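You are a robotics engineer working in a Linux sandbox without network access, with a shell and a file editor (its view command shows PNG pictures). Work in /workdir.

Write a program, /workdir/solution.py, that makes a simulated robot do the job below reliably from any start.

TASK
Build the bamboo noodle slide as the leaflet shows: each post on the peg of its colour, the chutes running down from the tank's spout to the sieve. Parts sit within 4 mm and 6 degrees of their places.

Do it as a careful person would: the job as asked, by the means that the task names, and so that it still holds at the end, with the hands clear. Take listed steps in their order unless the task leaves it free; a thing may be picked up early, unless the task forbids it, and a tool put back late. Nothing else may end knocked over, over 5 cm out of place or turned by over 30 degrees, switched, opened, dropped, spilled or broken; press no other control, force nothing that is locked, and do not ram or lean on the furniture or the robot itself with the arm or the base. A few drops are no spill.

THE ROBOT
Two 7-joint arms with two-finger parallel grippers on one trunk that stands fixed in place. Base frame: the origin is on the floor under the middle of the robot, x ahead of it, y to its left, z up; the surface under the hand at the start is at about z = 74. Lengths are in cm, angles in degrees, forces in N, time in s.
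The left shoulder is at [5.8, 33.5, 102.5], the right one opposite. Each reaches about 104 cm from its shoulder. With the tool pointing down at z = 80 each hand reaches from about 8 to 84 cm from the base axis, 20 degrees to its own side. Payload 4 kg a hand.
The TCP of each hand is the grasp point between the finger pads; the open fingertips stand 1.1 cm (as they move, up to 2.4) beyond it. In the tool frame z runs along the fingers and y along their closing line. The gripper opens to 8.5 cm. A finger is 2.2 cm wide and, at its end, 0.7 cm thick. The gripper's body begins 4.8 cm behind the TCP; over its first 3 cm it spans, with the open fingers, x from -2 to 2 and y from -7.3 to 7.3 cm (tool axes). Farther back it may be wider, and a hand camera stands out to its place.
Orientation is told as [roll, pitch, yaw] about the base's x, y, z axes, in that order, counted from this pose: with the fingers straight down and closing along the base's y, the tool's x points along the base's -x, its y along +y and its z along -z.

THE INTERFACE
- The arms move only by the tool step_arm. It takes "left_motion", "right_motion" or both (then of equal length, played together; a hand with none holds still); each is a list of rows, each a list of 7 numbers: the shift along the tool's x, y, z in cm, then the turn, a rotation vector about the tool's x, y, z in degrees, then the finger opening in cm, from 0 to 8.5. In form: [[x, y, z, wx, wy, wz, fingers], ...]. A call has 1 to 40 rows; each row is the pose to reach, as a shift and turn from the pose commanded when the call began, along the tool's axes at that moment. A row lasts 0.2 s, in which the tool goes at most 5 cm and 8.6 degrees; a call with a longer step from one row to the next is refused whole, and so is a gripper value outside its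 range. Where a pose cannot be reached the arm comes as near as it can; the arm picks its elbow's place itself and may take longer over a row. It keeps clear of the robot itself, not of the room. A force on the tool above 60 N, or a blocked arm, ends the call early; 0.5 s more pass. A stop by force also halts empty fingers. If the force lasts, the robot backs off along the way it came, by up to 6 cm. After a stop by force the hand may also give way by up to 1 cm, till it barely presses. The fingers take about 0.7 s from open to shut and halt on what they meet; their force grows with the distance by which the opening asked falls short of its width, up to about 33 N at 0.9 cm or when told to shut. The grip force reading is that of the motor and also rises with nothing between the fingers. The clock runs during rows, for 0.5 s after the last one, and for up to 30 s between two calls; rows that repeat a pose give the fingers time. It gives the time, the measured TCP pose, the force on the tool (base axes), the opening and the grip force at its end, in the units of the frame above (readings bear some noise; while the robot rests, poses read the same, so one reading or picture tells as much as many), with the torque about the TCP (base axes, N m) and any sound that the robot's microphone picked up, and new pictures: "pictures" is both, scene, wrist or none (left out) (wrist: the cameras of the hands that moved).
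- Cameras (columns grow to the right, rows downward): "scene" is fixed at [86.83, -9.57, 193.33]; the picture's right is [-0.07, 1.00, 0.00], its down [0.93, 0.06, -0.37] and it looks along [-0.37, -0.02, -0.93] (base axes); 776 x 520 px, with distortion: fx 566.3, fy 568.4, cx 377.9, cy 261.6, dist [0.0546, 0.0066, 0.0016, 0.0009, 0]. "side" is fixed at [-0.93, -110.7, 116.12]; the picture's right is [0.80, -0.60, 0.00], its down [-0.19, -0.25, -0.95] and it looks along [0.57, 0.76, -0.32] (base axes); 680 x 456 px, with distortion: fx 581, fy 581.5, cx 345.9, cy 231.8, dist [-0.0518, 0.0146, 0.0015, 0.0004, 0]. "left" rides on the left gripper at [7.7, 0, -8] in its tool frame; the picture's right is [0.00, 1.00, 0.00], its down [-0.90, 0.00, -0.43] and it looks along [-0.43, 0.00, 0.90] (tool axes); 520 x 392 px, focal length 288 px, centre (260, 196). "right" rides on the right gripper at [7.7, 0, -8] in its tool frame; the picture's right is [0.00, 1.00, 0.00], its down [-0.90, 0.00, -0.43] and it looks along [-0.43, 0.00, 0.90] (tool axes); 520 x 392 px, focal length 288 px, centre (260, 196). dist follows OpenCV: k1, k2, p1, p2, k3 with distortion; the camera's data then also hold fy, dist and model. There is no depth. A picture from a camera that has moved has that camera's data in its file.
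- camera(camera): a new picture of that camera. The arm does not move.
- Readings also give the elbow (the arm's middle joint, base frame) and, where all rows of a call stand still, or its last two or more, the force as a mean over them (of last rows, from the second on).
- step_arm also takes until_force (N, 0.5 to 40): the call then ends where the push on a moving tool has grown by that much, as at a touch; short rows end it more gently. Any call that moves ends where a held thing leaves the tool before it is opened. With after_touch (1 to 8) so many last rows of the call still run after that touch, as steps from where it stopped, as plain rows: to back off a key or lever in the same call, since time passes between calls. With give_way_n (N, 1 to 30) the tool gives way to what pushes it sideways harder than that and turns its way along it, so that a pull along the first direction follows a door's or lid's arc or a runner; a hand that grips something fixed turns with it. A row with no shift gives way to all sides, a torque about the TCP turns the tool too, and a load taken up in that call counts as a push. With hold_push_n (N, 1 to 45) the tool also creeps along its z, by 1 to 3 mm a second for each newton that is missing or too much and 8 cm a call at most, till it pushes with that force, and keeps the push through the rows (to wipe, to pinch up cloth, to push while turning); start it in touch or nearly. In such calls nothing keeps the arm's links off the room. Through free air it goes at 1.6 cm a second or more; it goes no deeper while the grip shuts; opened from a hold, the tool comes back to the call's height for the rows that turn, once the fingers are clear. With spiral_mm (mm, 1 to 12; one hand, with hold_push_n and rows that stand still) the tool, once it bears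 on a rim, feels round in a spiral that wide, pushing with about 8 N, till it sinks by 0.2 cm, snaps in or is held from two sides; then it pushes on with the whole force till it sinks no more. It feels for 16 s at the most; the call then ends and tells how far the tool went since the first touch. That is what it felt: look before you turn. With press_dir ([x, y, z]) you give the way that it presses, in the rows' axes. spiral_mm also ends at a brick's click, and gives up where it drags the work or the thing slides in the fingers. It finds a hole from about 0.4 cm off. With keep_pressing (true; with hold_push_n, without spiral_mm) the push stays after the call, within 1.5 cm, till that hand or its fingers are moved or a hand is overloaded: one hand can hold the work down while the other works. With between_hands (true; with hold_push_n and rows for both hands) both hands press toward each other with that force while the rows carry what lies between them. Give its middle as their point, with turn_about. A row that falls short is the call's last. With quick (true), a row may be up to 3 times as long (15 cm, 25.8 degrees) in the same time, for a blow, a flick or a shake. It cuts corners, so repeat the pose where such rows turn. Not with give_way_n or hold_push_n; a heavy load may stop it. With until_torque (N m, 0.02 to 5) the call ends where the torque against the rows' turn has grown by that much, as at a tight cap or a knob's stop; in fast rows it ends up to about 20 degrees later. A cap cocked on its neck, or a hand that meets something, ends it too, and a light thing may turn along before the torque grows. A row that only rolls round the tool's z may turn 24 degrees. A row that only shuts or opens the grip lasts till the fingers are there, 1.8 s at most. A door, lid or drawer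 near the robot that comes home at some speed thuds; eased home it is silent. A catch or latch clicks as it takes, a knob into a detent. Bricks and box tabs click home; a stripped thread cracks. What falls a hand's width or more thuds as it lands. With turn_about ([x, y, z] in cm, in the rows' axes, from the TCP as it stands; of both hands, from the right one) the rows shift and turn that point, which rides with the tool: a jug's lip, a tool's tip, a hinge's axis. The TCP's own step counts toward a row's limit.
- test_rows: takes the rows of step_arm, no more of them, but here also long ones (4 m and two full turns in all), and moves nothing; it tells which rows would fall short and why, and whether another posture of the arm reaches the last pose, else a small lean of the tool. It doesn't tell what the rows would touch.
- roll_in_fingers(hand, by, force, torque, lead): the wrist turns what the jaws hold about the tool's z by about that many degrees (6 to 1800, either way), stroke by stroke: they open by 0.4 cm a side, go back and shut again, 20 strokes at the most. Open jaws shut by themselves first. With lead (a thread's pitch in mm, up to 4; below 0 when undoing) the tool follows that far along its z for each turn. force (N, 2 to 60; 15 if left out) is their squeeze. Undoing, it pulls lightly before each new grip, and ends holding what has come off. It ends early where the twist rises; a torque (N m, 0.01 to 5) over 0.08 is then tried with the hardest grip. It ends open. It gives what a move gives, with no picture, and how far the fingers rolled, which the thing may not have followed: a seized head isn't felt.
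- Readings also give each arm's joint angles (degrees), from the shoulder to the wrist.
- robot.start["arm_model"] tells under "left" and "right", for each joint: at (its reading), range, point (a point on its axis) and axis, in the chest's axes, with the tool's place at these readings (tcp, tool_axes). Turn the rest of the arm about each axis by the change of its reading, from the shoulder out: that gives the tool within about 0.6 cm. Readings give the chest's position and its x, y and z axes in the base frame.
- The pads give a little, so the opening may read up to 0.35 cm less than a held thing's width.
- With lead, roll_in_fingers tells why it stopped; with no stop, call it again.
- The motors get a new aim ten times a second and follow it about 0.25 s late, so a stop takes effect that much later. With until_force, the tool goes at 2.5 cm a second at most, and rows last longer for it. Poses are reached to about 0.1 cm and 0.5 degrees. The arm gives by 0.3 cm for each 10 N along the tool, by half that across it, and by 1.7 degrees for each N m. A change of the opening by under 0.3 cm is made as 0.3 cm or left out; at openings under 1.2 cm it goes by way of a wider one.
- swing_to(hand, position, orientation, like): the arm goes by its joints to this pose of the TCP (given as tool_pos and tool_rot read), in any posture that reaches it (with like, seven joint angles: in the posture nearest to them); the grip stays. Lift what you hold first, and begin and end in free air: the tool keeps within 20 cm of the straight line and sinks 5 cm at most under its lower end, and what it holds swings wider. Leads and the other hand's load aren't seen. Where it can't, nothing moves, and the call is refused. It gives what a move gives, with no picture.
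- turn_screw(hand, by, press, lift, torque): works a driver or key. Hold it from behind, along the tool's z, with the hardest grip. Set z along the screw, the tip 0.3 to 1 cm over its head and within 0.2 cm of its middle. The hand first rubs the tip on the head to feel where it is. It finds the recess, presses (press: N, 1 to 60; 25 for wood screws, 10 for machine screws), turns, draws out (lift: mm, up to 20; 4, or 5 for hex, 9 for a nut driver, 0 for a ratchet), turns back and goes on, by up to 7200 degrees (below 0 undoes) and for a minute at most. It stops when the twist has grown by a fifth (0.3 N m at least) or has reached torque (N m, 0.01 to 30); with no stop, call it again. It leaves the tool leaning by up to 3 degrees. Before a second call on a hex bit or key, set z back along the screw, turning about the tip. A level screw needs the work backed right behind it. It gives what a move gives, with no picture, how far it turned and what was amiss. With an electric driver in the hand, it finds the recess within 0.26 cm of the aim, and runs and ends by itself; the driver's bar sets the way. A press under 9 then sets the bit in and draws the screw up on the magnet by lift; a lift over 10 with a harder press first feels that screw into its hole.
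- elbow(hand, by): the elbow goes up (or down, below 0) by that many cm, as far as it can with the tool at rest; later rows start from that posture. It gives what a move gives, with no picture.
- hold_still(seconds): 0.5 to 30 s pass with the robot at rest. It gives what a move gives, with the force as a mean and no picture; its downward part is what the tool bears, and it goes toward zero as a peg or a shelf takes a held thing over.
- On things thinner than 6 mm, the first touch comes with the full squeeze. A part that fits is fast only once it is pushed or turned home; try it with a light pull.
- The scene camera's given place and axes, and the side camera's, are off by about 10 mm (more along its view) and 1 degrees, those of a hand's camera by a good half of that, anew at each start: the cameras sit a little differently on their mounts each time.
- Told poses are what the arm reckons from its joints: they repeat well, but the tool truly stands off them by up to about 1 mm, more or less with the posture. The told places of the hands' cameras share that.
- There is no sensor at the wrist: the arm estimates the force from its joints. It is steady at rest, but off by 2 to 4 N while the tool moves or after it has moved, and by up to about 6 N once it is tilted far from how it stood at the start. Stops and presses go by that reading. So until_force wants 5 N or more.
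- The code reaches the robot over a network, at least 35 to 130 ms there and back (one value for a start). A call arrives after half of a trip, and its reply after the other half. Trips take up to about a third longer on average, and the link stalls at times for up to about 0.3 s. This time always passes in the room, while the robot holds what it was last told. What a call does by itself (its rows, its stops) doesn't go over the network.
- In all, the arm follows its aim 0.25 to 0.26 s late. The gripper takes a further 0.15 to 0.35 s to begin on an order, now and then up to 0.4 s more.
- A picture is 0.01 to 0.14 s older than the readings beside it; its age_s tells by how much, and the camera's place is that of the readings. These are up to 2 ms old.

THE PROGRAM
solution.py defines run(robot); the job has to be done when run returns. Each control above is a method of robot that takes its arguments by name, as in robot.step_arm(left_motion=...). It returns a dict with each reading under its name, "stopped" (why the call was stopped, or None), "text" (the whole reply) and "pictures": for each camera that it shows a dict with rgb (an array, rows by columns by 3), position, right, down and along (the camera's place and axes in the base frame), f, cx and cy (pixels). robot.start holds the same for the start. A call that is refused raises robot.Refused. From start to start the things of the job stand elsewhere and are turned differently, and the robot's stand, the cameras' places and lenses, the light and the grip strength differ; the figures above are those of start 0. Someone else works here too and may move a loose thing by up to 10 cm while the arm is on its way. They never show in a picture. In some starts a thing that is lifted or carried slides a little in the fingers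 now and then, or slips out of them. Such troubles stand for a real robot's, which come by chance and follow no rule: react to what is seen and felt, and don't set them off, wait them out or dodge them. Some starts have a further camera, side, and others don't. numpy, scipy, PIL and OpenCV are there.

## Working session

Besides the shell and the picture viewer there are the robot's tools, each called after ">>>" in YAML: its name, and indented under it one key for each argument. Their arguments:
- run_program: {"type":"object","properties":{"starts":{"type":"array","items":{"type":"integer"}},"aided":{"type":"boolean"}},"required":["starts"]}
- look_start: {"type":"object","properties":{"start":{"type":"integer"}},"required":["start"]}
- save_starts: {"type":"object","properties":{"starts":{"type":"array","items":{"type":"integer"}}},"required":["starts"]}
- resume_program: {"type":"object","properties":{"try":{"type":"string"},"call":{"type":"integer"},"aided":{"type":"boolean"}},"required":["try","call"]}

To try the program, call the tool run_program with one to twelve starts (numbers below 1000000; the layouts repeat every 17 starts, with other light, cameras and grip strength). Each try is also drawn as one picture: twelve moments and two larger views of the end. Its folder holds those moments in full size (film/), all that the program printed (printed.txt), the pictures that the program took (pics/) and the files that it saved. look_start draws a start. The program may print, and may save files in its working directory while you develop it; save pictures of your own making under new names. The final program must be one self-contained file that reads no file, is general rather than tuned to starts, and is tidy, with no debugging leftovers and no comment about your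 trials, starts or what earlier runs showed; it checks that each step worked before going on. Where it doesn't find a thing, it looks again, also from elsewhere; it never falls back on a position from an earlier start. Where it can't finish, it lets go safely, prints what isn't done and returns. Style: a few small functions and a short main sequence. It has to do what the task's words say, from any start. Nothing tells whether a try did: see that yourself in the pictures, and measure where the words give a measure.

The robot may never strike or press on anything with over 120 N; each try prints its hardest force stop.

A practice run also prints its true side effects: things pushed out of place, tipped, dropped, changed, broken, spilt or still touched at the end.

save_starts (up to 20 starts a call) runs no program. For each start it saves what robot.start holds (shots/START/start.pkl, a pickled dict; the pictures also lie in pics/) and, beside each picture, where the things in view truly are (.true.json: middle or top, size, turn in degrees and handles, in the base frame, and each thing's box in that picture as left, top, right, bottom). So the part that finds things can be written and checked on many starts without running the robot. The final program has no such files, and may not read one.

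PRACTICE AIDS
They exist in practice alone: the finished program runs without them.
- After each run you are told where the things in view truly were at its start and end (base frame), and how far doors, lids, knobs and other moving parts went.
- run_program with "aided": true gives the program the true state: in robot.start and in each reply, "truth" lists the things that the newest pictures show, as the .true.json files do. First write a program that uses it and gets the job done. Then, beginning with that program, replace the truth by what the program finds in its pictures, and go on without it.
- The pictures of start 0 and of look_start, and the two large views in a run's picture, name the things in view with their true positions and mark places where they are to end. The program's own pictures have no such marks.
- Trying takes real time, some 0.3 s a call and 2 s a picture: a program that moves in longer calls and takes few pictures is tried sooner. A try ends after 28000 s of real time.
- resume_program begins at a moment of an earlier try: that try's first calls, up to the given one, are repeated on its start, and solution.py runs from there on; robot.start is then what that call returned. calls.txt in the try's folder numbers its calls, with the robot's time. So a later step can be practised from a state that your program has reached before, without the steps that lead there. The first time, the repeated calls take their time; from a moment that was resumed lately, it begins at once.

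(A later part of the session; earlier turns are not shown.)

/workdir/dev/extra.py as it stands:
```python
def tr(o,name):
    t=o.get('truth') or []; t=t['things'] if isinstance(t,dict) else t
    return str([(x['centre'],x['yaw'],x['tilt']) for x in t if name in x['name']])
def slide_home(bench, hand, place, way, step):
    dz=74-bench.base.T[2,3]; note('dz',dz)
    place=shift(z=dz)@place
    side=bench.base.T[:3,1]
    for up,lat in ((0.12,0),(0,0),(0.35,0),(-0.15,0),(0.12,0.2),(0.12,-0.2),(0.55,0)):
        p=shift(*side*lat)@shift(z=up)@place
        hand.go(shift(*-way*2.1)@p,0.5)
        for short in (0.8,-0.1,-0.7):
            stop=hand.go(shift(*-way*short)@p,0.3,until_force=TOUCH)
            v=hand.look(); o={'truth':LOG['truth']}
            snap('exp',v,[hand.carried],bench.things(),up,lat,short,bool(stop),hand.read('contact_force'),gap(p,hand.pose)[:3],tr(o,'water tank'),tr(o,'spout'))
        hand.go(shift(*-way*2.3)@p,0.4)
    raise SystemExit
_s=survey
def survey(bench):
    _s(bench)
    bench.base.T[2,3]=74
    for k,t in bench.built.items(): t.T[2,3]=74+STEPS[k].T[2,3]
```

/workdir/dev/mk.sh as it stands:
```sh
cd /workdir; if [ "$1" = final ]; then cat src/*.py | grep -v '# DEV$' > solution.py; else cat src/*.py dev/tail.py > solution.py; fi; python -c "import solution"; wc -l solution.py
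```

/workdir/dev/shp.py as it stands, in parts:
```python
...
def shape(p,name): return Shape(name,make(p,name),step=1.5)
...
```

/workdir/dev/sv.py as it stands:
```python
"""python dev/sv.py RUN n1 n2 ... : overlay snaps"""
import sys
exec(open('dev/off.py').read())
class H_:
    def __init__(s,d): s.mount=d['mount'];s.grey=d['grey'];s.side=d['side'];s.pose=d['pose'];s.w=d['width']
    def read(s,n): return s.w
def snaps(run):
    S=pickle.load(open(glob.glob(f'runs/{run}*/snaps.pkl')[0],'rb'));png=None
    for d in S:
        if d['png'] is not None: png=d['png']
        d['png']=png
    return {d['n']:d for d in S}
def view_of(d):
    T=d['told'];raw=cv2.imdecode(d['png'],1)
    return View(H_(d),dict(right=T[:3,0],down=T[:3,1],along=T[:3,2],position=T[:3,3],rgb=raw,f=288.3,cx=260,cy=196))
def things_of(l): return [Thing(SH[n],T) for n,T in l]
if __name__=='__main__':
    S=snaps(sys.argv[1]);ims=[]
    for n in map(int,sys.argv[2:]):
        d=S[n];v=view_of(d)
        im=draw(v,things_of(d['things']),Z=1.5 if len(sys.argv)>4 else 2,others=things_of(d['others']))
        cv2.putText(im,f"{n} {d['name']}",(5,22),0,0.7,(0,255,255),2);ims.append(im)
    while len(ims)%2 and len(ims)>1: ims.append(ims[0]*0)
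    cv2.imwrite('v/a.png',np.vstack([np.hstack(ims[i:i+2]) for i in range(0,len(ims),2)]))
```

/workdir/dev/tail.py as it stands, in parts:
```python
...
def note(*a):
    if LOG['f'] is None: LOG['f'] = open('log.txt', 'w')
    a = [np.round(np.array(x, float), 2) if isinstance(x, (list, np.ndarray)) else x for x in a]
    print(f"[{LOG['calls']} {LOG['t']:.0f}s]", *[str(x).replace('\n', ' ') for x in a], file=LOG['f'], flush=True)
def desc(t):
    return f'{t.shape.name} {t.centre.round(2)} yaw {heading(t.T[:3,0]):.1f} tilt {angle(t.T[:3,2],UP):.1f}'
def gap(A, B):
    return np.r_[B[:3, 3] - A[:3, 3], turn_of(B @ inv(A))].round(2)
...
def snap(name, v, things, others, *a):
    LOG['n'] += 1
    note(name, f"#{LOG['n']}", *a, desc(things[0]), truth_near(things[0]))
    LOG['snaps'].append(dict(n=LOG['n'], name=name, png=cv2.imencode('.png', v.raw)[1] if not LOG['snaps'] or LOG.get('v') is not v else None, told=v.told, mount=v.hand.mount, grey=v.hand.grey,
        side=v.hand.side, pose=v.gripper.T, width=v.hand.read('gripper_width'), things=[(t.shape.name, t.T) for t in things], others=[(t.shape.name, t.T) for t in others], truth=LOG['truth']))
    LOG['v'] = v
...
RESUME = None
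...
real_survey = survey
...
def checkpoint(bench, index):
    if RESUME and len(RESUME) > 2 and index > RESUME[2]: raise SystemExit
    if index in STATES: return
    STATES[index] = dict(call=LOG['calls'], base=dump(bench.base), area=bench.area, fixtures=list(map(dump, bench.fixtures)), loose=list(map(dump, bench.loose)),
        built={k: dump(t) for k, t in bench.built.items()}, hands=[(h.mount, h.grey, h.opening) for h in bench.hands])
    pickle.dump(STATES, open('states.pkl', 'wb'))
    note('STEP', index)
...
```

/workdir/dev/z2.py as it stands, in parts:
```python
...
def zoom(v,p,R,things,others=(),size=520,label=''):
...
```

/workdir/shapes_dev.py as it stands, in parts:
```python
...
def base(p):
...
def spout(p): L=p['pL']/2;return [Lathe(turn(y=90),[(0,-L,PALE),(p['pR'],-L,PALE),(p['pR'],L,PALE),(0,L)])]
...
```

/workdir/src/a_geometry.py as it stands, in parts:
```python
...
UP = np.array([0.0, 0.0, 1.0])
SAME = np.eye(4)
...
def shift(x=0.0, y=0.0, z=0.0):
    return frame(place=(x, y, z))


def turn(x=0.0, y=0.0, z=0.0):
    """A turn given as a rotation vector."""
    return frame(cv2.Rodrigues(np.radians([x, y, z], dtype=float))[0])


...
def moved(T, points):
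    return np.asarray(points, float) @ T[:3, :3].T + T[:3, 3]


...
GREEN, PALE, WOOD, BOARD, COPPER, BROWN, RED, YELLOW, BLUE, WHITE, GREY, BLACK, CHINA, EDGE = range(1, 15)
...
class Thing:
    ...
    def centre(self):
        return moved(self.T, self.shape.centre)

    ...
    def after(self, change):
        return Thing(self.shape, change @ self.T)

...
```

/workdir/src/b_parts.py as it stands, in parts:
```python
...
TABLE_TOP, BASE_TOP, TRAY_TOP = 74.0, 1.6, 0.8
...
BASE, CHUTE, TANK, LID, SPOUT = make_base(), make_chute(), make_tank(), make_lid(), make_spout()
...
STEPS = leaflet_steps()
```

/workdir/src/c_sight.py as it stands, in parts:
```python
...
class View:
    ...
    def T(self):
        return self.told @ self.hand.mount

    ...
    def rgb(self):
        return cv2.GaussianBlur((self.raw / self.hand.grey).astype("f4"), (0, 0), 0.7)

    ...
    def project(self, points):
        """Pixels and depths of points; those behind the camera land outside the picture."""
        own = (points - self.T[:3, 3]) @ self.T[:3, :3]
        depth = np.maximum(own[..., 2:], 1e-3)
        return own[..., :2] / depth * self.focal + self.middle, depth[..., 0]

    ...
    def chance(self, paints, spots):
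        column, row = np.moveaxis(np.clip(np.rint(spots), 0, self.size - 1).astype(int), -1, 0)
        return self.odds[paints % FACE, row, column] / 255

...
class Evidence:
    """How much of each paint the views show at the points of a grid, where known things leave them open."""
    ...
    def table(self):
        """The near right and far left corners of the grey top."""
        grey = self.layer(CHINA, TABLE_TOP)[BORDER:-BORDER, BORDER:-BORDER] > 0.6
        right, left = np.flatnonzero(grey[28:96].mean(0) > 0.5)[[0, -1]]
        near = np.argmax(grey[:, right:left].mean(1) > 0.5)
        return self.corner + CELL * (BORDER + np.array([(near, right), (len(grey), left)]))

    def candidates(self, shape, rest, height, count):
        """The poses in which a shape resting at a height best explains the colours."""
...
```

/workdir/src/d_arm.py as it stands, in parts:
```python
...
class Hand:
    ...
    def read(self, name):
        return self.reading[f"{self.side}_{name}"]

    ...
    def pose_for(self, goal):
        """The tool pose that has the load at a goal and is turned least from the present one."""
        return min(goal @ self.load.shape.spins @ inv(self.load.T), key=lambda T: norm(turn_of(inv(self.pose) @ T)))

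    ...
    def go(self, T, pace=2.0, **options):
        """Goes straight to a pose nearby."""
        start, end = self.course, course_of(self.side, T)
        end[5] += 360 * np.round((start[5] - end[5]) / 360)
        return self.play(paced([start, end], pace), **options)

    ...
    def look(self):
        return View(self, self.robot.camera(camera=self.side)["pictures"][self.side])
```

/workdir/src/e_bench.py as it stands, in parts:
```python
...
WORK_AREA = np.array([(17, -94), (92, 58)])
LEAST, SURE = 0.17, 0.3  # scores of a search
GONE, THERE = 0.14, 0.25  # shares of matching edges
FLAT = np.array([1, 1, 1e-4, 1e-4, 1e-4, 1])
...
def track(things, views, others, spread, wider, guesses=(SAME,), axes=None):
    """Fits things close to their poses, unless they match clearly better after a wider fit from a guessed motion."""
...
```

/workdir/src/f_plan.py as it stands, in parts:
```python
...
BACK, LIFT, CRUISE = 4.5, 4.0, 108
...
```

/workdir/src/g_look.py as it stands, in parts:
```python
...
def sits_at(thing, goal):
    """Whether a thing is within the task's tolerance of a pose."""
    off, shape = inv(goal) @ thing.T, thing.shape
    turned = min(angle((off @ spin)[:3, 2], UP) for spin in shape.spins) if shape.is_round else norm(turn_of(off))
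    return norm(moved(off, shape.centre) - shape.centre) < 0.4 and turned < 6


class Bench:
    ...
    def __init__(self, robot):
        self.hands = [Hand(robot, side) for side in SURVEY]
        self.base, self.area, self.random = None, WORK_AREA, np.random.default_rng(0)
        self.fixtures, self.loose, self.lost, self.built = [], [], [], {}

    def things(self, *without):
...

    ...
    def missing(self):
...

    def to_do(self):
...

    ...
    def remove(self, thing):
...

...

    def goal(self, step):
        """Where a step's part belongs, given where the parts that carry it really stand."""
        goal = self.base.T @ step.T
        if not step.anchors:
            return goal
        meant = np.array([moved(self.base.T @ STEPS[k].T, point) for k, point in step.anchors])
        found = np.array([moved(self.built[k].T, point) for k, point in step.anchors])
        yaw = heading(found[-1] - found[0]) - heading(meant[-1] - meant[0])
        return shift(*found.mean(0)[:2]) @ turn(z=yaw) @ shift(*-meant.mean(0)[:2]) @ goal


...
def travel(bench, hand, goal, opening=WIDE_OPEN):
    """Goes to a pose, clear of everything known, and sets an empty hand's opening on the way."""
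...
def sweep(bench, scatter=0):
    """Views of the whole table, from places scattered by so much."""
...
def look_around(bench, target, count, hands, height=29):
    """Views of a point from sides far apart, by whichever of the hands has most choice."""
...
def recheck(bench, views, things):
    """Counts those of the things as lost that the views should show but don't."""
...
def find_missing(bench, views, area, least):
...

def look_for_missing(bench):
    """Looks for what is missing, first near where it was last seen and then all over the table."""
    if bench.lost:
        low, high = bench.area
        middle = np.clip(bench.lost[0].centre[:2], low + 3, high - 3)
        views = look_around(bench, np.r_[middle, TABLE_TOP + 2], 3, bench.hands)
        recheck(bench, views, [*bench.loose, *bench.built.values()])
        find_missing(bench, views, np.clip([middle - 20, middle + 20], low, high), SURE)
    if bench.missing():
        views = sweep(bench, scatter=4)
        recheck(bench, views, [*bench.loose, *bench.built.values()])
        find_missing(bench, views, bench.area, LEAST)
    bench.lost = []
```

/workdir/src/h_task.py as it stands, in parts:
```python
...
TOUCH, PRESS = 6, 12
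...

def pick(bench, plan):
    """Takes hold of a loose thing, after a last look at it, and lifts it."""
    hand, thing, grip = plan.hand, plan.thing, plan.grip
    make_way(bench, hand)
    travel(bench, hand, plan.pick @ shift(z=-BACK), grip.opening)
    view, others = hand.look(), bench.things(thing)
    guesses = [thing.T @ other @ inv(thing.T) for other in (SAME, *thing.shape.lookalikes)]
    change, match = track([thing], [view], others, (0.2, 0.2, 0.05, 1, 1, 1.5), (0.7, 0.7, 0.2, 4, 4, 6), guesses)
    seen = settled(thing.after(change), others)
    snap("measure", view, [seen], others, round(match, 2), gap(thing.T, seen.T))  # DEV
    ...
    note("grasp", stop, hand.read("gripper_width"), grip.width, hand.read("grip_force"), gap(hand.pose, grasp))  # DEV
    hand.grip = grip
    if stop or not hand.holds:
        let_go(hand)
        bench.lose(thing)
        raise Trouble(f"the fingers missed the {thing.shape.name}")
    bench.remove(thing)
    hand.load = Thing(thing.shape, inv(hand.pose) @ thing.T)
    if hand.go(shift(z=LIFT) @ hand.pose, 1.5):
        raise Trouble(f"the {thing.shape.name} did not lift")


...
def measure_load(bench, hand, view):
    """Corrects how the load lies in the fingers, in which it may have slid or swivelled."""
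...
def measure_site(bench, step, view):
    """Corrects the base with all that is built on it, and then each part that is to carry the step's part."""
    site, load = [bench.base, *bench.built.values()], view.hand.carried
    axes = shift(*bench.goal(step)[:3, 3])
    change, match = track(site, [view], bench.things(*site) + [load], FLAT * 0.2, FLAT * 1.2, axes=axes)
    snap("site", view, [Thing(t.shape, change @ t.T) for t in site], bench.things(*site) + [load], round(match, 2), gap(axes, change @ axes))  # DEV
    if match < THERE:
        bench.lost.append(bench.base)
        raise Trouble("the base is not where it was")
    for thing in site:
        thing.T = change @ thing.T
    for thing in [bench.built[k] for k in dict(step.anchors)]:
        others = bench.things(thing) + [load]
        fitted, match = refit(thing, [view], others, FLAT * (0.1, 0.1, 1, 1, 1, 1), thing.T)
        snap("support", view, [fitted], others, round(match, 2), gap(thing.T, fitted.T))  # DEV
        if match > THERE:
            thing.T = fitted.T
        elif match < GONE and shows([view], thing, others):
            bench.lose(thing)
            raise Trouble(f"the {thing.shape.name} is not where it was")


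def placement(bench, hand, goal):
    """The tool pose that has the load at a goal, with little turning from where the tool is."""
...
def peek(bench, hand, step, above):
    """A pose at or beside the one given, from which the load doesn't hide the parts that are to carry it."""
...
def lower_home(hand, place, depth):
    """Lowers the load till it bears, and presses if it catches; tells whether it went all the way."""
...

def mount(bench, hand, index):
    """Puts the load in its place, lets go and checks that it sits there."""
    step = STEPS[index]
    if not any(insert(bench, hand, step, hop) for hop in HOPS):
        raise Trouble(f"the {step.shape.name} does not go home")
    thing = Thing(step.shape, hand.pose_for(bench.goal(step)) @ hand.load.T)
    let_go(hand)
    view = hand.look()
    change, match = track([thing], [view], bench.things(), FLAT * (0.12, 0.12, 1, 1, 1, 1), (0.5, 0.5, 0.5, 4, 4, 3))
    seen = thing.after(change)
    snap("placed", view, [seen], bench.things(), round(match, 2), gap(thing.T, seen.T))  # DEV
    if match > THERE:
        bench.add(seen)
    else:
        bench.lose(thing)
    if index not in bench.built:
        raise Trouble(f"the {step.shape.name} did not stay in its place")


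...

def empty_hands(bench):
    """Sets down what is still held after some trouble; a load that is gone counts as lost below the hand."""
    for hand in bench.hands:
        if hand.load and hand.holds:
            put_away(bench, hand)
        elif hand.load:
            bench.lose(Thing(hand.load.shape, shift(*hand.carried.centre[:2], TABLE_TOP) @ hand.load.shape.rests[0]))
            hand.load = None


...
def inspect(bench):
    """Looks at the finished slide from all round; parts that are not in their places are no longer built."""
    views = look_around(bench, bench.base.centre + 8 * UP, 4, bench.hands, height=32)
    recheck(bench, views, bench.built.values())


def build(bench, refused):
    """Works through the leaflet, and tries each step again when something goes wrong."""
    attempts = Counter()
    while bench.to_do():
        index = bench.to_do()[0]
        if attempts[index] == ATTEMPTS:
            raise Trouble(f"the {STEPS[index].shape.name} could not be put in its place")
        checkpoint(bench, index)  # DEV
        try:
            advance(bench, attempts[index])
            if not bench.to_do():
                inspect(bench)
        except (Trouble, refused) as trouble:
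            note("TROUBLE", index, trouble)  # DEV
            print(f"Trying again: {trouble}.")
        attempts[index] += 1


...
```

```bash
cd /workdir; cat runs/014_start3/log.txt | sed 's/ spout \[.*yaw.*tilt.*true.*$//' | cut -c1-230
```

```text
[262 0s] STEP 17
[262 0s] plan 17 right 0.0 spout [44.19 14.52 75.37] yaw 123.2 tilt 90.0 [ 45.19  15.17  77.44   0.11   0.07 213.15] [ 57.25 -18.17  96.09   0.01  -0.01  89.11] False
[263 587s] travel right [45.2  15.16 81.94] None [-0.    0.11  0.17  0.33  0.1  -0.05] [ 50.1  54.2  -1.4  63.    1.4  62.9 -18.4]
[264 587s] measure #1 0.66 [ 0.01 -0.1   0.    0.    0.   -0.03]
[266 591s] grasp None 1.17 1.2 25.7 [-0.03  0.03 -0.03 -0.2  -0.01 -0.08]
[268 600s] travel right [ 64.14 -16.48  97.62] None [ 0.01  0.    0.03  0.41 -0.09  0.09] [ 25.9  44.8  23.7  54.2 -16.   83.7 -97.7]
[269 600s] load #2 0.59 [-0.12 -0.02 -0.02  0.01 -0.08  0.14] 1.17
[269 600s] site #3 0.45 [ 0.01  0.05 -0.   -0.   -0.   -0.09] base [ 49.14 -23.55  75.7 ] yaw -89.9 tilt 0.0 true [49.2, -23.6, 75.7] -90.0 0
[269 600s] support #4 0.42 [-0.05  0.03  0.    0.   -0.    0.66] tank [ 57.32 -12.12  94.6 ] yaw -90.3 tilt 0.1 true [57.4, -12.2, 94.6] -91.0 0
[270 604s] travel right [ 57.23 -20.52  96.1 ] None [ 0.02  0.03  0.01 -0.27 -0.08 -0.  ] [ 27.   34.1  23.4  77.2 -13.7  71.4 -92.9]
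[270 604s] dz 2.0234864450685563e-08
[273 607s] exp #5 0.12 0 0.8 False [-0.5 -0.2 -0.4] [ 0.02 -0.79  0.01] [([57.4, -12.0, 94.6], -90.0, 1)] [([57.3, -17.7, 94.2], -90.0, 15)]
[275 609s] exp #6 0.12 0 -0.1 False [-0.2  0.4  0.4] [0.05 0.09 0.01] [([57.4, -12.0, 94.6], -91.0, 1)] [([57.4, -16.9, 94.2], -90.0, 15)]
[277 610s] exp #7 0.12 0 -0.7 False [-0.6  0.9 -0.5] [-0.08  0.71  0.01] [([57.3, -11.5, 94.7], -91.0, 2)] [([57.2, -16.2, 94.2], -90.0, 15)]
[281 616s] exp #8 0 0 0.8 False [-0.8  1.4  0.6] [ 0.04 -0.75  0.01] [([57.4, -11.3, 94.7], -88.0, 3)] [([57.3, -17.7, 94.0], -90.0, 15)]
[283 618s] exp #9 0 0 -0.1 False [-0.1 -2.   1. ] [ 0.   -0.02  0.05] [([57.5, -10.6, 94.7], -90.0, 5)] [([57.3, -17.0, 94.1], -90.0, 15)]
[285 619s] exp #10 0 0 -0.7 False [ 0.1 -5.5  1.8] [0.   0.42 0.09] [([57.5, -10.1, 94.7], -90.0, 7)] [([57.3, -16.5, 94.1], -90.0, 15)]
[289 625s] exp #11 0.35 0 0.8 False [-0.5 -0.2 -0.1] [ 0.02 -0.89  0.05] [([57.4, -11.5, 94.7], -90.0, 2)] [([57.3, -17.8, 94.4], -90.0, 15)]
[291 627s] exp #12 0.35 0 -0.1 False [ 0.2 -0.2 -0.8] [ 0.    0.13 -0.01] [([57.4, -11.1, 94.7], -91.0, 4)] [([57.3, -16.8, 94.4], -90.0, 15)]
[293 628s] exp #13 0.35 0 -0.7 False [ 1.1 -0.6 -1.2] [-0.07  0.69 -0.06] [([57.3, -11.1, 94.7], -91.0, 4)] [([57.2, -16.3, 94.3], -90.0, 15)]
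[297 634s] exp #14 -0.15 0 0.8 False [0.5 0.8 0.6] [-0.02 -0.84 -0.03] [([57.3, -11.6, 94.7], -90.0, 2)] [([57.3, -17.8, 93.9], -90.0, 15)]
[299 636s] exp #15 -0.15 0 -0.1 False [ 1.  -1.9  2.7] [ 0.1  -0.08  0.2 ] [([57.4, -10.8, 94.7], -90.0, 2)] [([57.4, -17.0, 94.1], -90.0, 15)]
[301 638s] exp #16 -0.15 0 -0.7 False [ 0.5 -3.2  4.2] [-0.01  0.49  0.  ] [([57.4, -10.1, 94.7], -91.0, 6)] [([57.3, -16.5, 94.1], -90.0, 16)]
[305 644s] exp #17 0.12 0.2 0.8 False [-1.2  0.9 -1.2] [-0.06 -0.81  0.03] [([57.4, -11.5, 94.7], -91.0, 2)] [([57.5, -17.8, 94.5], -91.0, 16)]
[307 646s] exp #18 0.12 0.2 -0.1 False [ 0.3  1.1 -1.6] [-0.02  0.15 -0.05] [([57.5, -10.9, 94.8], -89.0, 7)] [([57.5, -16.9, 94.4], -90.0, 16)]
[309 647s] exp #19 0.12 0.2 -0.7 False [ 0.6  0.2 -0.8] [0.06 0.64 0.05] [([57.5, -10.6, 94.8], -89.0, 8)] [([57.6, -16.4, 94.5], -90.0, 16)]
[313 653s] exp #20 0.12 -0.2 0.8 False [-1.2  0.4 -1.2] [ 0.01 -0.79  0.02] [([57.4, -11.5, 94.7], -90.0, 2)] [([57.1, -17.8, 94.4], -90.0, 16)]
[315 655s] exp #21 0.12 -0.2 -0.1 False [-1.  -0.6 -1.7] [-0.03  0.1   0.02] [([57.4, -10.6, 94.7], -91.0, 6)] [([57.1, -16.9, 94.5], -91.0, 16)]
[317 657s] exp #22 0.12 -0.2 -0.7 False [ 0.  -0.9 -0.9] [0.03 0.65 0.  ] [([57.2, -10.6, 94.8], -91.0, 8)] [([57.2, -16.3, 94.4], -90.0, 16)]
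[321 663s] exp #23 0.55 0 0.8 False [-0.2 -1.4 -1. ] [-0.04 -0.75 -0.04] [([57.4, -11.4, 94.7], -91.0, 2)] [([57.3, -17.8, 94.8], -90.0, 16)]
[323 664s] exp #24 0.55 0 -0.1 False [ 1.2 -0.8  0.4] [ 0.08  0.08 -0.06] [([57.4, -10.6, 94.7], -90.0, 6)] [([57.4, -16.9, 94.8], -90.0, 16)]
[325 666s] exp #25 0.55 0 -0.7 False [-0.4  0.8 -0.3] [-0.07  0.73 -0.01] [([57.3, -10.4, 94.9], -90.0, 12)] [([57.3, -16.3, 94.8], -90.0, 16)]
[326 669s] CRASH Traceback (most recent call last):   File "solution.py", line 1720, in run     try: real_run(Proxy(robot))          ~~~~~~~~^^^^^^^^^^^^^^   File "solution.py", line 1655, in run     build(bench, robot.Refused)   
[326 669s] cpu 2.10566194
```

```bash
cd /workdir; cat > dev/t12.py <<'EOF'
import sys
argv=sys.argv[:]
exec(open('dev/z2.py').read().split("if __name__=='__main__':\n    ims")[0])
S=snaps('014_start3');ims=[]
for n in (5,6,7,8,9,11,12,13,14,15,17,18):
    d=S[n];v=view_of(d);t=things_of(d['things'])[0]
    way=np.array([0,1.,0]);ax=t.T[:3,2]*np.sign(t.T[:3,2]@way)
    ims.append(zoom(v,t.centre+ax*2,2,[],size=390,label=str(n)))
    s=np.arange(0.2,2.3,0.15)
    P=t.centre+ax*(2.6-s)[:,None]+0.6*UP
    u=v.project(P)[0];px=v.rgb[u[:,1].round().astype(int),u[:,0].round().astype(int)]
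    print(n,'sat',1-px.min(1)/px.max(1));print('  pale',v.chance(PALE,u));print('  copp',v.chance(COPPER,u))
cv2.imwrite('v/a.png',np.vstack([np.hstack(ims[i:i+4]) for i in range(0,len(ims),4)]))
EOF
python dev/t12.py | grep -v copp | head -24
```

```text
5 sat [0.9  0.81 0.37 0.34 0.35 0.35 0.35 0.36 0.34 0.35 0.37 0.36 0.33 0.32]
  pale [0.   0.   0.58 0.88 0.88 0.95 0.96 0.94 0.93 0.96 0.95 0.95 0.96 0.91]
6 sat [0.91 0.93 0.92 0.91 0.88 0.75 0.86 0.56 0.33 0.33 0.33 0.33 0.35 0.33]
  pale [0.   0.   0.   0.   0.   0.   0.   0.   0.85 0.95 0.95 0.95 0.97 0.97]
7 sat [0.89 0.89 0.89 0.92 0.95 0.86 0.82 0.85 0.59 0.31 0.33 0.33 0.33 0.33]
  pale [0.   0.   0.   0.   0.   0.   0.   0.   0.   0.79 0.91 0.93 0.96 0.96]
8 sat [0.29 0.35 0.36 0.36 0.36 0.36 0.36 0.35 0.33 0.33 0.36 0.36 0.34 0.34]
  pale [0.82 0.89 0.95 0.96 0.98 0.96 0.96 0.95 0.95 0.96 0.96 0.94 0.96 0.87]
9 sat [0.3  0.33 0.35 0.34 0.34 0.34 0.33 0.35 0.34 0.35 0.36 0.35 0.35 0.34]
  pale [0.9  0.97 0.95 0.92 0.96 0.97 0.97 0.75 0.95 0.93 0.96 0.92 0.93 0.74]
11 sat [0.34 0.35 0.34 0.35 0.36 0.36 0.36 0.34 0.34 0.35 0.34 0.35 0.35 0.33]
  pale [0.87 0.98 0.98 0.98 0.95 0.95 0.97 0.97 0.97 0.93 0.97 0.89 0.96 0.97]
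12 sat [0.86 0.84 0.52 0.37 0.36 0.34 0.34 0.34 0.35 0.35 0.35 0.36 0.36 0.32]
  pale [0.   0.   0.   0.8  0.72 0.95 0.96 0.95 0.89 0.97 0.94 0.94 0.96 0.97]
13 sat [0.96 0.9  0.79 0.75 0.84 0.58 0.39 0.33 0.35 0.34 0.36 0.34 0.33 0.33]
  pale [0.   0.   0.   0.   0.   0.   0.06 0.93 0.83 0.95 0.94 0.97 0.96 0.96]
14 sat [0.35 0.36 0.35 0.37 0.37 0.34 0.35 0.36 0.35 0.32 0.34 0.36 0.37 0.33]
  pale [0.82 0.94 0.93 0.95 0.96 0.96 0.93 0.96 0.95 0.91 0.95 0.96 0.97 0.91]
15 sat [0.35 0.37 0.34 0.34 0.36 0.36 0.36 0.36 0.35 0.35 0.36 0.36 0.35 0.34]
  pale [0.86 0.96 0.96 0.96 0.95 0.97 0.92 0.96 0.96 0.95 0.97 0.96 0.96 0.97]
17 sat [0.36 0.35 0.34 0.34 0.36 0.35 0.34 0.34 0.35 0.35 0.33 0.35 0.31 0.33]
  pale [0.98 0.98 0.97 0.93 0.96 0.95 0.97 0.95 0.96 0.95 0.92 0.95 0.97 0.87]
18 sat [0.33 0.36 0.36 0.34 0.35 0.34 0.33 0.33 0.34 0.34 0.35 0.34 0.3  0.31]
  pale [0.97 0.97 0.98 0.98 0.95 0.96 0.97 0.96 0.89 0.87 0.97 0.97 0.94 0.96]
```

View /workdir/v/a.png

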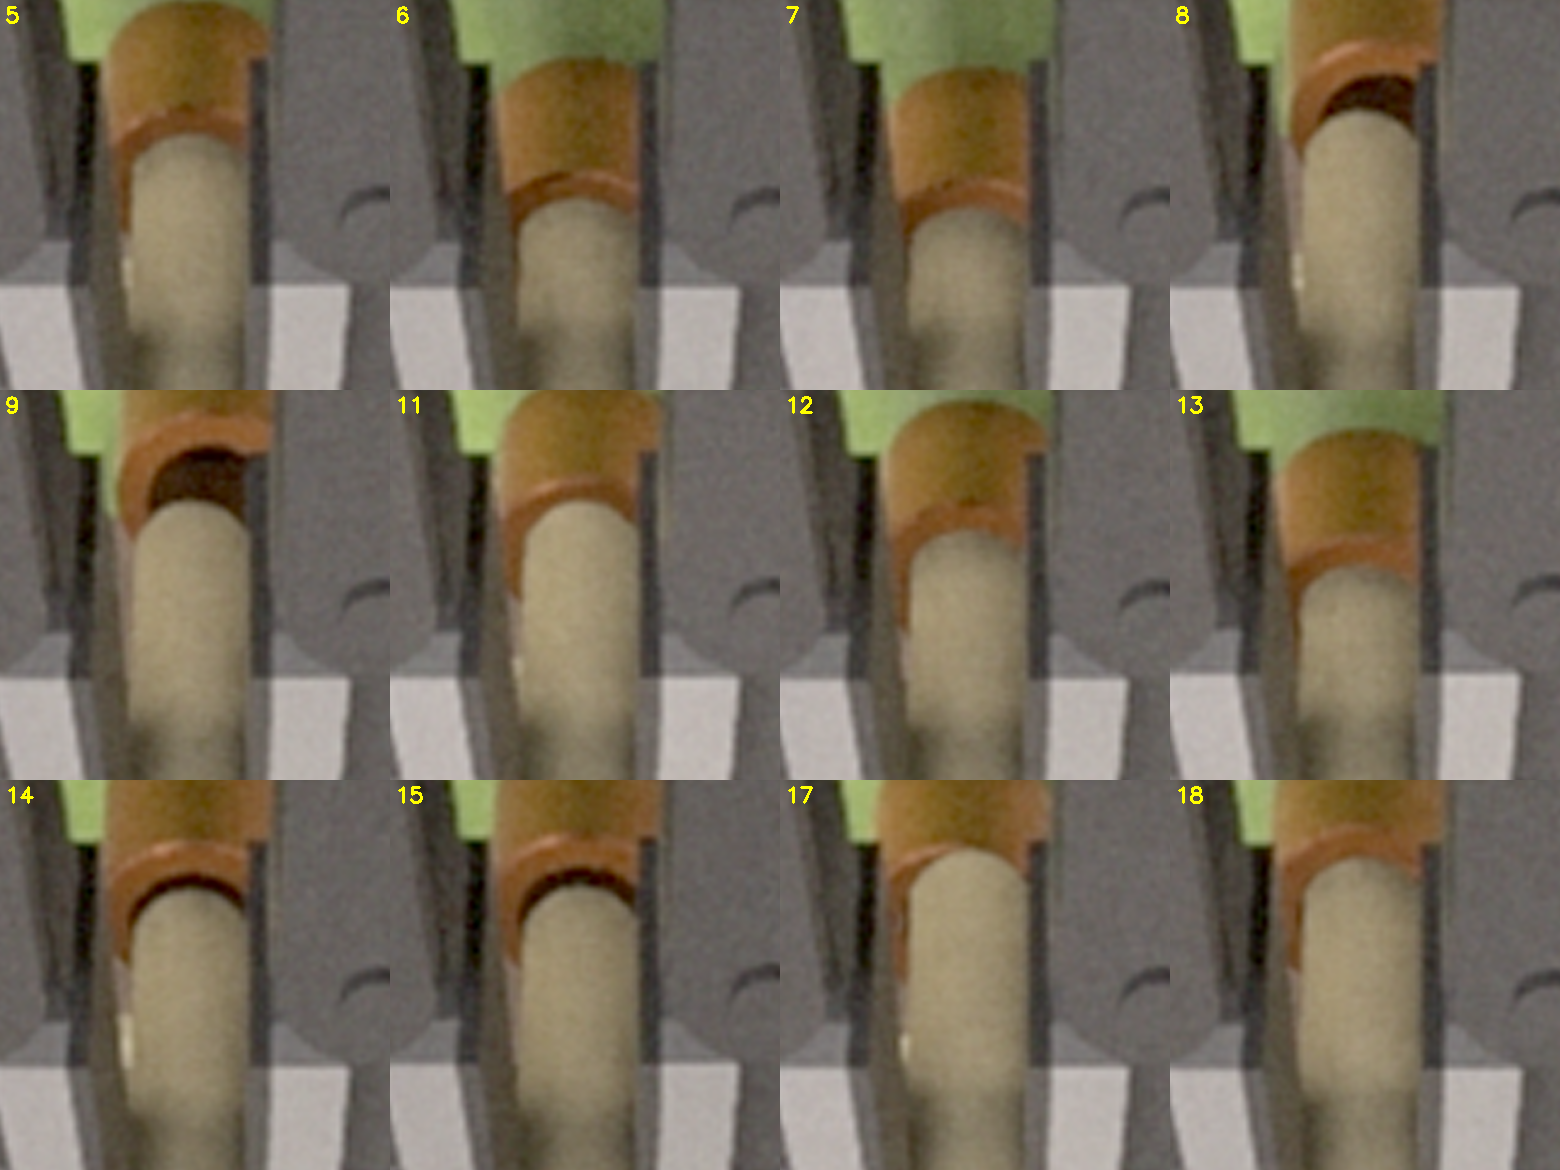

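```bash
cd /workdir; mv dev/extra.py dev/extra_spout.py; cat > dev/ed.py <<'EOF'
A,B,C,D,E,F,G,H=['src/'+n for n in 'a_geometry.py b_parts.py c_sight.py d_arm.py e_bench.py f_plan.py g_look.py h_task.py'.split()]
def sub(f,a,b):
    s=open(f).read(); assert s.count(a)==1,(f,a,s.count(a)); open(f,'w').write(s.replace(a,b))
def swap(f,start,end,new):
    s=open(f).read(); a=s.index(start); b=s.index(end,a+1) if end else len(s); open(f,'w').write(s[:a]+new+s[b:])
EOF
python - <<'EOF'
exec(open('dev/ed.py').read())
swap(H,'def slide_home','def mount','''def length_in_boss(view, spout, way):
    """How much of the spout's leading end the boss hides; copper is a much stronger colour than cane."""
    axis = spout.T[:3, 2] * np.sign(spout.T[:3, 2] @ way)
    spots = view.project(spout.centre + 0.55 * UP + np.arange(2.4, 0.3, -0.05)[:, None] * axis)[0]
    rgb = cv2.remap(view.rgb, spots[None].astype("f4"), None, cv2.INTER_LINEAR)[0]
    strength = 1 - rgb.min(1) / (rgb.max(1) + 1)
    return 0.2 + 0.05 * np.sum(strength > np.median(strength[-8:]) + 0.2)


def slide_home(hand, place, way, depth):
    """Slides the spout in; it starts a little high, as the boss rises when the tank gives way before it."""
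    for beyond, rise in ((0.1, 0.1), (0.6, 0), (0.9, -0.1)):
        hand.go(shift(*beyond * way + rise * UP) @ place, 0.3, until_force=TOUCH)
        view = hand.look()
        inside = length_in_boss(view, hand.carried, way)
        snap("slide", view, [hand.carried], [], beyond, round(inside, 2), hand.read("contact_force"), gap(place, hand.pose))  # DEV
        if inside > depth - 0.25:
            return not hand.go(shift(*0.1 * way) @ place, 0.3) and hand.holds
        if inside < 0.35:
            break
    return False


def insert(bench, hand, step, hop):
    """Measures the load and its place and tries once to bring it home, off the aim by a hop (length and heading)."""
    way = bench.way(step)
    hover = shift(*-way * (step.depth + 1.2))
    travel(bench, hand, peek(bench, hand, step, shift(z=1.2) @ hover @ placement(bench, hand, bench.goal(step))))
    view = hand.look()
    measure_load(bench, hand, view)
    measure_site(bench, step, view)
    aside = hop[0] * turn(*way * hop[1])[:3, :3] @ bench.base.T[:3, 1]
    place = shift(*aside) @ hand.pose_for(bench.goal(step))
    travel(bench, hand, hover @ place)
    if slide_home(hand, place, way, step.depth) if step.shape is SPOUT else lower_home(hand, place, step.depth):
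        return True
    note("MISS", hop)  # DEV
    hand.go(hover @ place, 0.6)
    return False


''')
sub(H,'FLAT * (0.1, 0.1, 1, 1, 1, 1), thing.T)','FLAT * (0.1, 0.1, 1, 1, 1, 2), thing.T)')
sub(G,'''    def goal(self, step):''','''    def move_base(self, change):
        for thing in (self.base, *self.built.values()):
            thing.T = change @ thing.T

    def way(self, step):
        return self.base.T[:3, :3] @ step.way

    def goal(self, step):''')
sub(H,'''    for thing in site:
        thing.T = change @ thing.T
''','''    bench.move_base(change)
''')
sub(H,'''def pick(bench, plan):
    """Takes hold of a loose thing, after a last look at it, and lifts it."""''','''def pick(bench, plan, step):
    """Takes hold of a loose thing, after a last look at it, draws it out of the step's place if need be, and lifts it."""''')
sub(H,'''    if hand.go(shift(z=LIFT) @ hand.pose, 1.5):''','''    stuck = norm(thing.centre - moved(bench.goal(step), step.shape.centre)) < 2
    if (stuck and hand.go(shift(*-2 * bench.way(step)) @ hand.pose, 0.6)) or hand.go(shift(z=LIFT) @ hand.pose, 1.5):''')
sub(H,'        pick(bench, plan)\n','        pick(bench, plan, STEPS[index])\n')
sub(G,"self.base, self.area, self.random = None, WORK_AREA, np.random.default_rng(0)","self.base, self.area, self.random = None, None, np.random.default_rng(0)")
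sub(G,'''def survey(bench):
    """Finds the base, calibrates the cameras on it and finds everything else."""
    views = sweep(bench)''','''def survey(bench, scatter):
    """Finds the base, calibrates the cameras on it and finds everything else."""
    bench.base = None
    views = sweep(bench, scatter)''')
swap(G,'def look_for_missing',None,'''def follow_base(bench):
    """Finds the base again, with all that is built on it."""
    views = look_around(bench, bench.base.centre, 3, bench.hands)
    site = [bench.base, *bench.built.values()]
    guesses = [T @ end @ inv(bench.base.T) for end in (SAME, turn(z=180))
               for T in Evidence(views, [], *bench.area).candidates(BASE, 0, TABLE_TOP, 2)]
    change, match = track(site, views, bench.things(*site), FLAT * 0.3, FLAT * 1.5, [SAME, *guesses])
    note("follow", round(match, 2), gap(bench.base.T, change @ bench.base.T))  # DEV
    if match > THERE:
        bench.move_base(change)
    recheck(bench, views, [*bench.loose, *bench.built.values()])


def look_for_missing(bench):
    """Looks for what is missing, first near where it was last seen and then all over the table."""
    if bench.base in bench.lost:
        bench.lost.remove(bench.base)
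        follow_base(bench)
    if bench.lost:
        low, high = bench.area
        middle = np.clip(bench.lost[0].centre[:2], low + 3, high - 3)
        views = look_around(bench, np.r_[middle, TABLE_TOP + 2], 3, bench.hands)
        recheck(bench, views, [*bench.loose, *bench.built.values()])
        find_missing(bench, views, np.clip([middle - 20, middle + 20], low, high), SURE)
    if bench.missing():
        views = sweep(bench, scatter=4)
        recheck(bench, views, [*bench.loose, *bench.built.values()])
        find_missing(bench, views, bench.area, LEAST)
    bench.lost = []
''')
sub(H,'''    empty_hands(bench)
    if bench.lost or STEPS[bench.to_do()[0]].shape in bench.missing():
        look_for_missing(bench)
''','''    if bench.area is None:
        survey(bench, scatter=attempt)
    empty_hands(bench)
    look_for_missing(bench)
    checkpoint(bench, bench.to_do()[0] if bench.to_do() else 18)  # DEV
''')
sub(H,'''        checkpoint(bench, index)  # DEV
''','')
sub(H,'''        survey(bench)
        build(''','''        build(''')
sub(H,'''    recheck(bench, views, bench.built.values())
''','''    recheck(bench, views, bench.built.values())
    for index, thing in list(bench.built.items()):
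        others = bench.things(thing)
        change, match = track([thing], views, others, FLAT * 0.15, (0.5, 0.5, 0.5, 4, 4, 3))
        note("inspect", index, round(match, 2), gap(bench.base.T @ STEPS[index].T, change @ thing.T)[:3], desc(thing.after(change)))  # DEV
        if match > THERE and not sits_at(thing.after(change), bench.base.T @ STEPS[index].T):
            bench.remove(thing)
            bench.loose.append(thing.after(change))
''')
s=open('dev/tail.py').read()
s=s.replace("def survey(bench):\n    if not RESUME: return real_survey(bench)","def survey(bench, scatter):\n    if not RESUME: return real_survey(bench, scatter)")
open('dev/tail.py','w').write(s)
EOF
sh dev/mk.sh
```

```text
1761 solution.py
```

>>> run_program:
  starts: [1,2,4,5]
  aided: true

```text
start 1: the program ran to its end; ended at 619 s after 271 calls; force stops 0; side effects: none; picture: runs/015_start1/film.png
truly, at the start (base frame, cm): noodle slide base middle [50.6, -24.8, 75.7], turned -89.0 degrees; red-banded bamboo post middle [51.0, -2.0, 77.3], turned -90.0 degrees; red-banded bamboo post middle [55.5, -4.5, 77.3], turned 112.0 degrees; yellow-banded bamboo post middle [51.0, 4.2, 79.2], turned -90.0 degrees; yellow-banded bamboo post middle [28.3, 11.4, 78.4], turned 20.0 degrees; blue-banded bamboo post middle [51.0, 10.4, 81.1], turned -90.0 degrees; blue-banded bamboo post middle [57.8, 10.4, 81.1], turned -90.0 degrees; white-banded bamboo post middle [51.0, 16.6, 82.8], turned -90.0 degrees; white-banded bamboo post middle [57.8, 16.6, 82.8], turned -90.0 degrees; bamboo chute middle [47.2, -54.1, 77.2], turned 90.0 degrees; bamboo chute middle [54.0, -54.1, 77.2], turned 90.0 degrees; bamboo chute middle [60.8, -54.1, 77.2], turned -90.0 degrees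; bamboo water tank middle [60.2, 26.8, 78.0], turned 53.0 degrees; cane spout middle [26.7, 16.7, 74.6], turned 113.0 degrees; tank lid middle [35.2, 6.7, 76.1], turned -90.0 degrees; striped dipping cup middle [45.5, 9.0, 77.1], turned -179.0 degrees
truly, at the end (base frame, cm): noodle slide base middle [50.6, -24.8, 75.7], turned -89.0 degrees; red-banded bamboo post middle [41.5, -23.0, 78.1], turned -89.0 degrees; red-banded bamboo post middle [41.7, -34.0, 78.1], turned 98.0 degrees; yellow-banded bamboo post middle [57.2, -35.2, 80.0], turned -89.0 degrees; yellow-banded bamboo post middle [46.2, -35.3, 80.0], turned 19.0 degrees; blue-banded bamboo post middle [58.8, -19.7, 81.9], turned -89.0 degrees; blue-banded bamboo post middle [58.9, -30.6, 81.9], turned 136.0 degrees; white-banded bamboo post middle [56.1, -12.5, 83.6], turned -105.0 degrees; white-banded bamboo post middle [61.2, -12.5, 83.6], turned -89.0 degrees; bamboo chute middle [41.6, -28.5, 82.0], turned 91.0 degrees; bamboo chute middle [51.7, -35.3, 85.8], turned -179.0 degrees; bamboo chute middle [58.9, -25.2, 89.6], turned -89.0 degrees; bamboo water tank middle [58.6, -13.3, 94.6], turned -89.0 degrees; cane spout middle [58.7, -18.1, 93.9], turned 91.0 degrees; tank lid middle [58.7, -12.5, 99.2], turned -89.0 degrees; striped dipping cup middle [50.3, -28.8, 77.9], turned 137.0 degrees
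Trying again: the tub cannot be reached.
Trying again: the tub cannot be reached.
Trying again: the tub cannot be reached.
Trying again: the tub cannot be reached.
Trying again: the tub cannot be reached.
Trying again: the tub cannot be reached.
Trying again: the tub cannot be reached.
Stopped: the tub could not be put in its place.
Not in place: tub.

start 2: the program ran to its end; ended at 658 s after 278 calls; force stops 0; side effects: slide spout is still touched; picture: runs/015_start2/film.png
truly, at the start (base frame, cm): noodle slide base middle [41.9, -8.5, 75.7], turned -90.0 degrees; red-banded bamboo post middle [46.0, 13.0, 77.3], turned -90.0 degrees; red-banded bamboo post middle [65.2, 33.0, 76.5], turned 56.0 degrees; yellow-banded bamboo post middle [46.0, 19.2, 79.2], turned -90.0 degrees; yellow-banded bamboo post middle [23.9, 23.3, 78.4], turned 105.0 degrees; blue-banded bamboo post middle [46.0, 25.4, 81.1], turned -90.0 degrees; blue-banded bamboo post middle [52.8, 25.4, 81.1], turned -90.0 degrees; white-banded bamboo post middle [46.0, 31.6, 82.8], turned -90.0 degrees; white-banded bamboo post middle [52.8, 31.6, 82.8], turned -90.0 degrees; bamboo chute middle [42.3, -40.5, 77.2], turned 83.0 degrees; bamboo chute middle [49.0, -41.3, 77.2], turned 83.0 degrees; bamboo chute middle [63.1, -46.5, 75.7], turned 72.0 degrees; bamboo water tank middle [44.1, 40.6, 78.0], turned -121.0 degrees; cane spout middle [50.1, 12.3, 75.4], turned 107.0 degrees; tank lid middle [32.0, 41.9, 75.3], turned -159.0 degrees; striped dipping cup middle [38.8, 19.4, 77.1], turned 11.0 degrees
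truly, at the end (base frame, cm): noodle slide base middle [41.9, -8.5, 75.7], turned -90.0 degrees; red-banded bamboo post middle [32.8, -6.6, 78.1], turned -90.0 degrees; red-banded bamboo post middle [32.8, -17.6, 78.1], turned 57.0 degrees; yellow-banded bamboo post middle [48.3, -18.9, 80.0], turned -90.0 degrees; yellow-banded bamboo post middle [37.3, -19.0, 80.0], turned 105.0 degrees; blue-banded bamboo post middle [50.1, -14.4, 81.9], turned 105.0 degrees; blue-banded bamboo post middle [50.1, -3.4, 81.9], turned -89.0 degrees; white-banded bamboo post middle [47.5, 3.8, 83.6], turned -89.0 degrees; white-banded bamboo post middle [52.7, 3.8, 83.6], turned -90.0 degrees; bamboo chute middle [42.9, -18.9, 85.8], turned -180.0 degrees; bamboo chute middle [32.8, -12.1, 82.0], turned 90.0 degrees; bamboo chute middle [63.1, -46.5, 75.7], turned 72.0 degrees; bamboo water tank middle [44.1, 40.6, 78.0], turned -121.0 degrees; cane spout middle [40.7, -62.0, 105.4], turned 179.0 degrees; tank lid middle [32.0, 41.9, 75.3], turned -159.0 degrees; striped dipping cup middle [42.5, -4.7, 77.9], turned 12.0 degrees
Trying again: the spout cannot be placed in this grip.
Trying again: there is no room to set the spout down.
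Trying again: there is no room to set the spout down.
Stopped: the chute could not be put in its place.
While withdrawing: there is no room to set the spout down.
Not in place: chute, tank, lid, spout.

start 4: the program ran to its end; ended at 639 s after 291 calls; force stops 0; side effects: slide sieve on the floor; picture: runs/015_start4/film.png
truly, at the start (base frame, cm): noodle slide base middle [43.6, -9.3, 75.7], turned -87.0 degrees; red-banded bamboo post middle [47.6, 11.9, 77.3], turned 151.0 degrees; red-banded bamboo post middle [35.3, 33.6, 77.3], turned 88.0 degrees; yellow-banded bamboo post middle [51.0, 19.2, 79.2], turned -90.0 degrees; yellow-banded bamboo post middle [32.6, 14.9, 79.2], turned -164.0 degrees; blue-banded bamboo post middle [51.0, 25.4, 81.1], turned -90.0 degrees; blue-banded bamboo post middle [57.8, 25.4, 81.1], turned -90.0 degrees; white-banded bamboo post middle [51.0, 31.6, 82.8], turned -90.0 degrees; white-banded bamboo post middle [57.8, 31.6, 82.8], turned -90.0 degrees; bamboo chute middle [47.3, -41.1, 77.2], turned 87.0 degrees; bamboo chute middle [54.1, -41.4, 77.2], turned 87.0 degrees; bamboo chute middle [60.9, -41.7, 77.2], turned -93.0 degrees; bamboo water tank middle [45.2, 39.7, 78.0], turned 5.0 degrees; cane spout middle [64.1, 34.0, 74.6], turned 153.0 degrees; tank lid middle [29.0, 29.1, 75.7], turned 1.0 degrees; striped dipping cup middle [43.2, 21.7, 77.1], turned -90.0 degrees
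truly, at the end (base frame, cm): noodle slide base middle [43.6, -9.3, 75.7], turned -87.0 degrees; red-banded bamboo post middle [47.6, 11.9, 77.3], turned 151.0 degrees; red-banded bamboo post middle [35.3, 33.6, 77.3], turned 88.0 degrees; yellow-banded bamboo post middle [51.0, 19.2, 79.2], turned -90.0 degrees; yellow-banded bamboo post middle [32.6, 14.9, 79.2], turned -164.0 degrees; blue-banded bamboo post middle [51.0, 25.4, 81.1], turned -90.0 degrees; blue-banded bamboo post middle [57.8, 25.4, 81.1], turned -90.0 degrees; white-banded bamboo post middle [51.0, 31.6, 82.8], turned -90.0 degrees; white-banded bamboo post middle [57.8, 31.6, 82.8], turned -90.0 degrees; bamboo chute middle [47.3, -41.1, 77.2], turned 87.0 degrees; bamboo chute middle [54.1, -41.4, 77.2], turned 87.0 degrees; bamboo chute middle [60.9, -41.7, 77.2], turned -93.0 degrees; bamboo water tank middle [45.2, 39.7, 78.0], turned 5.0 degrees; cane spout middle [64.1, 34.0, 74.6], turned 153.0 degrees; tank lid middle [29.0, 29.1, 75.7], turned 1.0 degrees; striped dipping cup middle [44.0, -5.4, 77.9], turned -132.0 degrees
Trying again: the right hand was stopped on its way.
Trying again: no sieve is to be seen.
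Trying again: no sieve is to be seen.
Trying again: no sieve is to be seen.
Trying again: no sieve is to be seen.
Trying again: no sieve is to be seen.
Trying again: no sieve is to be seen.
Trying again: no sieve is to be seen.
Stopped: the sieve could not be put in its place.
Not in place: sieve, red post, red post, yellow post, yellow post, chute, chute, blue post, blue post, white post, white post, chute, tank, lid, spout.

start 5: the program ran to its end; ended at 665 s after 289 calls; force stops 0; side effects: none; picture: runs/015_start5/film.png
truly, at the start (base frame, cm): noodle slide base middle [49.2, -23.3, 75.7], turned -90.0 degrees; red-banded bamboo post middle [45.5, -2.3, 77.3], turned 47.0 degrees; red-banded bamboo post middle [56.7, 1.4, 77.3], turned 12.0 degrees; yellow-banded bamboo post middle [44.5, 12.4, 79.2], turned 74.0 degrees; yellow-banded bamboo post middle [62.5, 28.0, 78.4], turned -22.0 degrees; blue-banded bamboo post middle [51.0, 10.4, 81.1], turned -90.0 degrees; blue-banded bamboo post middle [57.8, 10.4, 81.1], turned -90.0 degrees; white-banded bamboo post middle [51.0, 16.6, 82.8], turned -90.0 degrees; white-banded bamboo post middle [57.8, 16.6, 82.8], turned -90.0 degrees; bamboo chute middle [45.0, -55.8, 77.2], turned 91.0 degrees; bamboo chute middle [51.8, -55.8, 77.2], turned 91.0 degrees; bamboo chute middle [59.7, -54.1, 77.2], turned 92.0 degrees; bamboo water tank middle [44.2, 25.2, 78.0], turned -25.0 degrees; cane spout middle [54.5, 17.7, 75.4], turned -91.0 degrees; tank lid middle [30.4, 1.7, 76.0], turned 107.0 degrees; striped dipping cup middle [43.2, 6.7, 77.1], turned -90.0 degrees
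truly, at the end (base frame, cm): noodle slide base middle [49.2, -23.3, 75.7], turned -90.0 degrees; red-banded bamboo post middle [40.0, -32.3, 78.1], turned -29.0 degrees; red-banded bamboo post middle [40.1, -21.3, 78.1], turned 13.0 degrees; yellow-banded bamboo post middle [55.5, -33.8, 80.0], turned 74.0 degrees; yellow-banded bamboo post middle [44.5, -33.7, 80.0], turned -22.0 degrees; blue-banded bamboo post middle [57.4, -18.3, 81.9], turned -90.0 degrees; blue-banded bamboo post middle [57.3, -29.3, 81.9], turned 135.0 degrees; white-banded bamboo post middle [54.9, -11.1, 83.6], turned -106.0 degrees; white-banded bamboo post middle [60.0, -11.1, 83.6], turned -90.0 degrees; bamboo chute middle [57.4, -23.8, 89.6], turned -90.0 degrees; bamboo chute middle [50.0, -33.8, 85.8], turned 180.0 degrees; bamboo chute middle [40.1, -26.8, 82.0], turned 89.0 degrees; bamboo water tank middle [57.5, -11.9, 94.6], turned -90.0 degrees; cane spout middle [57.5, -16.7, 93.9], turned 90.0 degrees; tank lid middle [57.5, -11.0, 99.2], turned 18.0 degrees; striped dipping cup middle [48.8, -27.2, 77.9], turned -90.0 degrees
Trying again: the spout did not stay in its place.
Trying again: the tub cannot be reached.
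Trying again: the tub cannot be reached.
Trying again: the tub cannot be reached.
Trying again: the tub cannot be reached.
Trying again: the tub cannot be reached.
Trying again: the tub cannot be reached.
Trying again: the tub cannot be reached.
Stopped: the tub could not be put in its place.
Not in place: tub.
```

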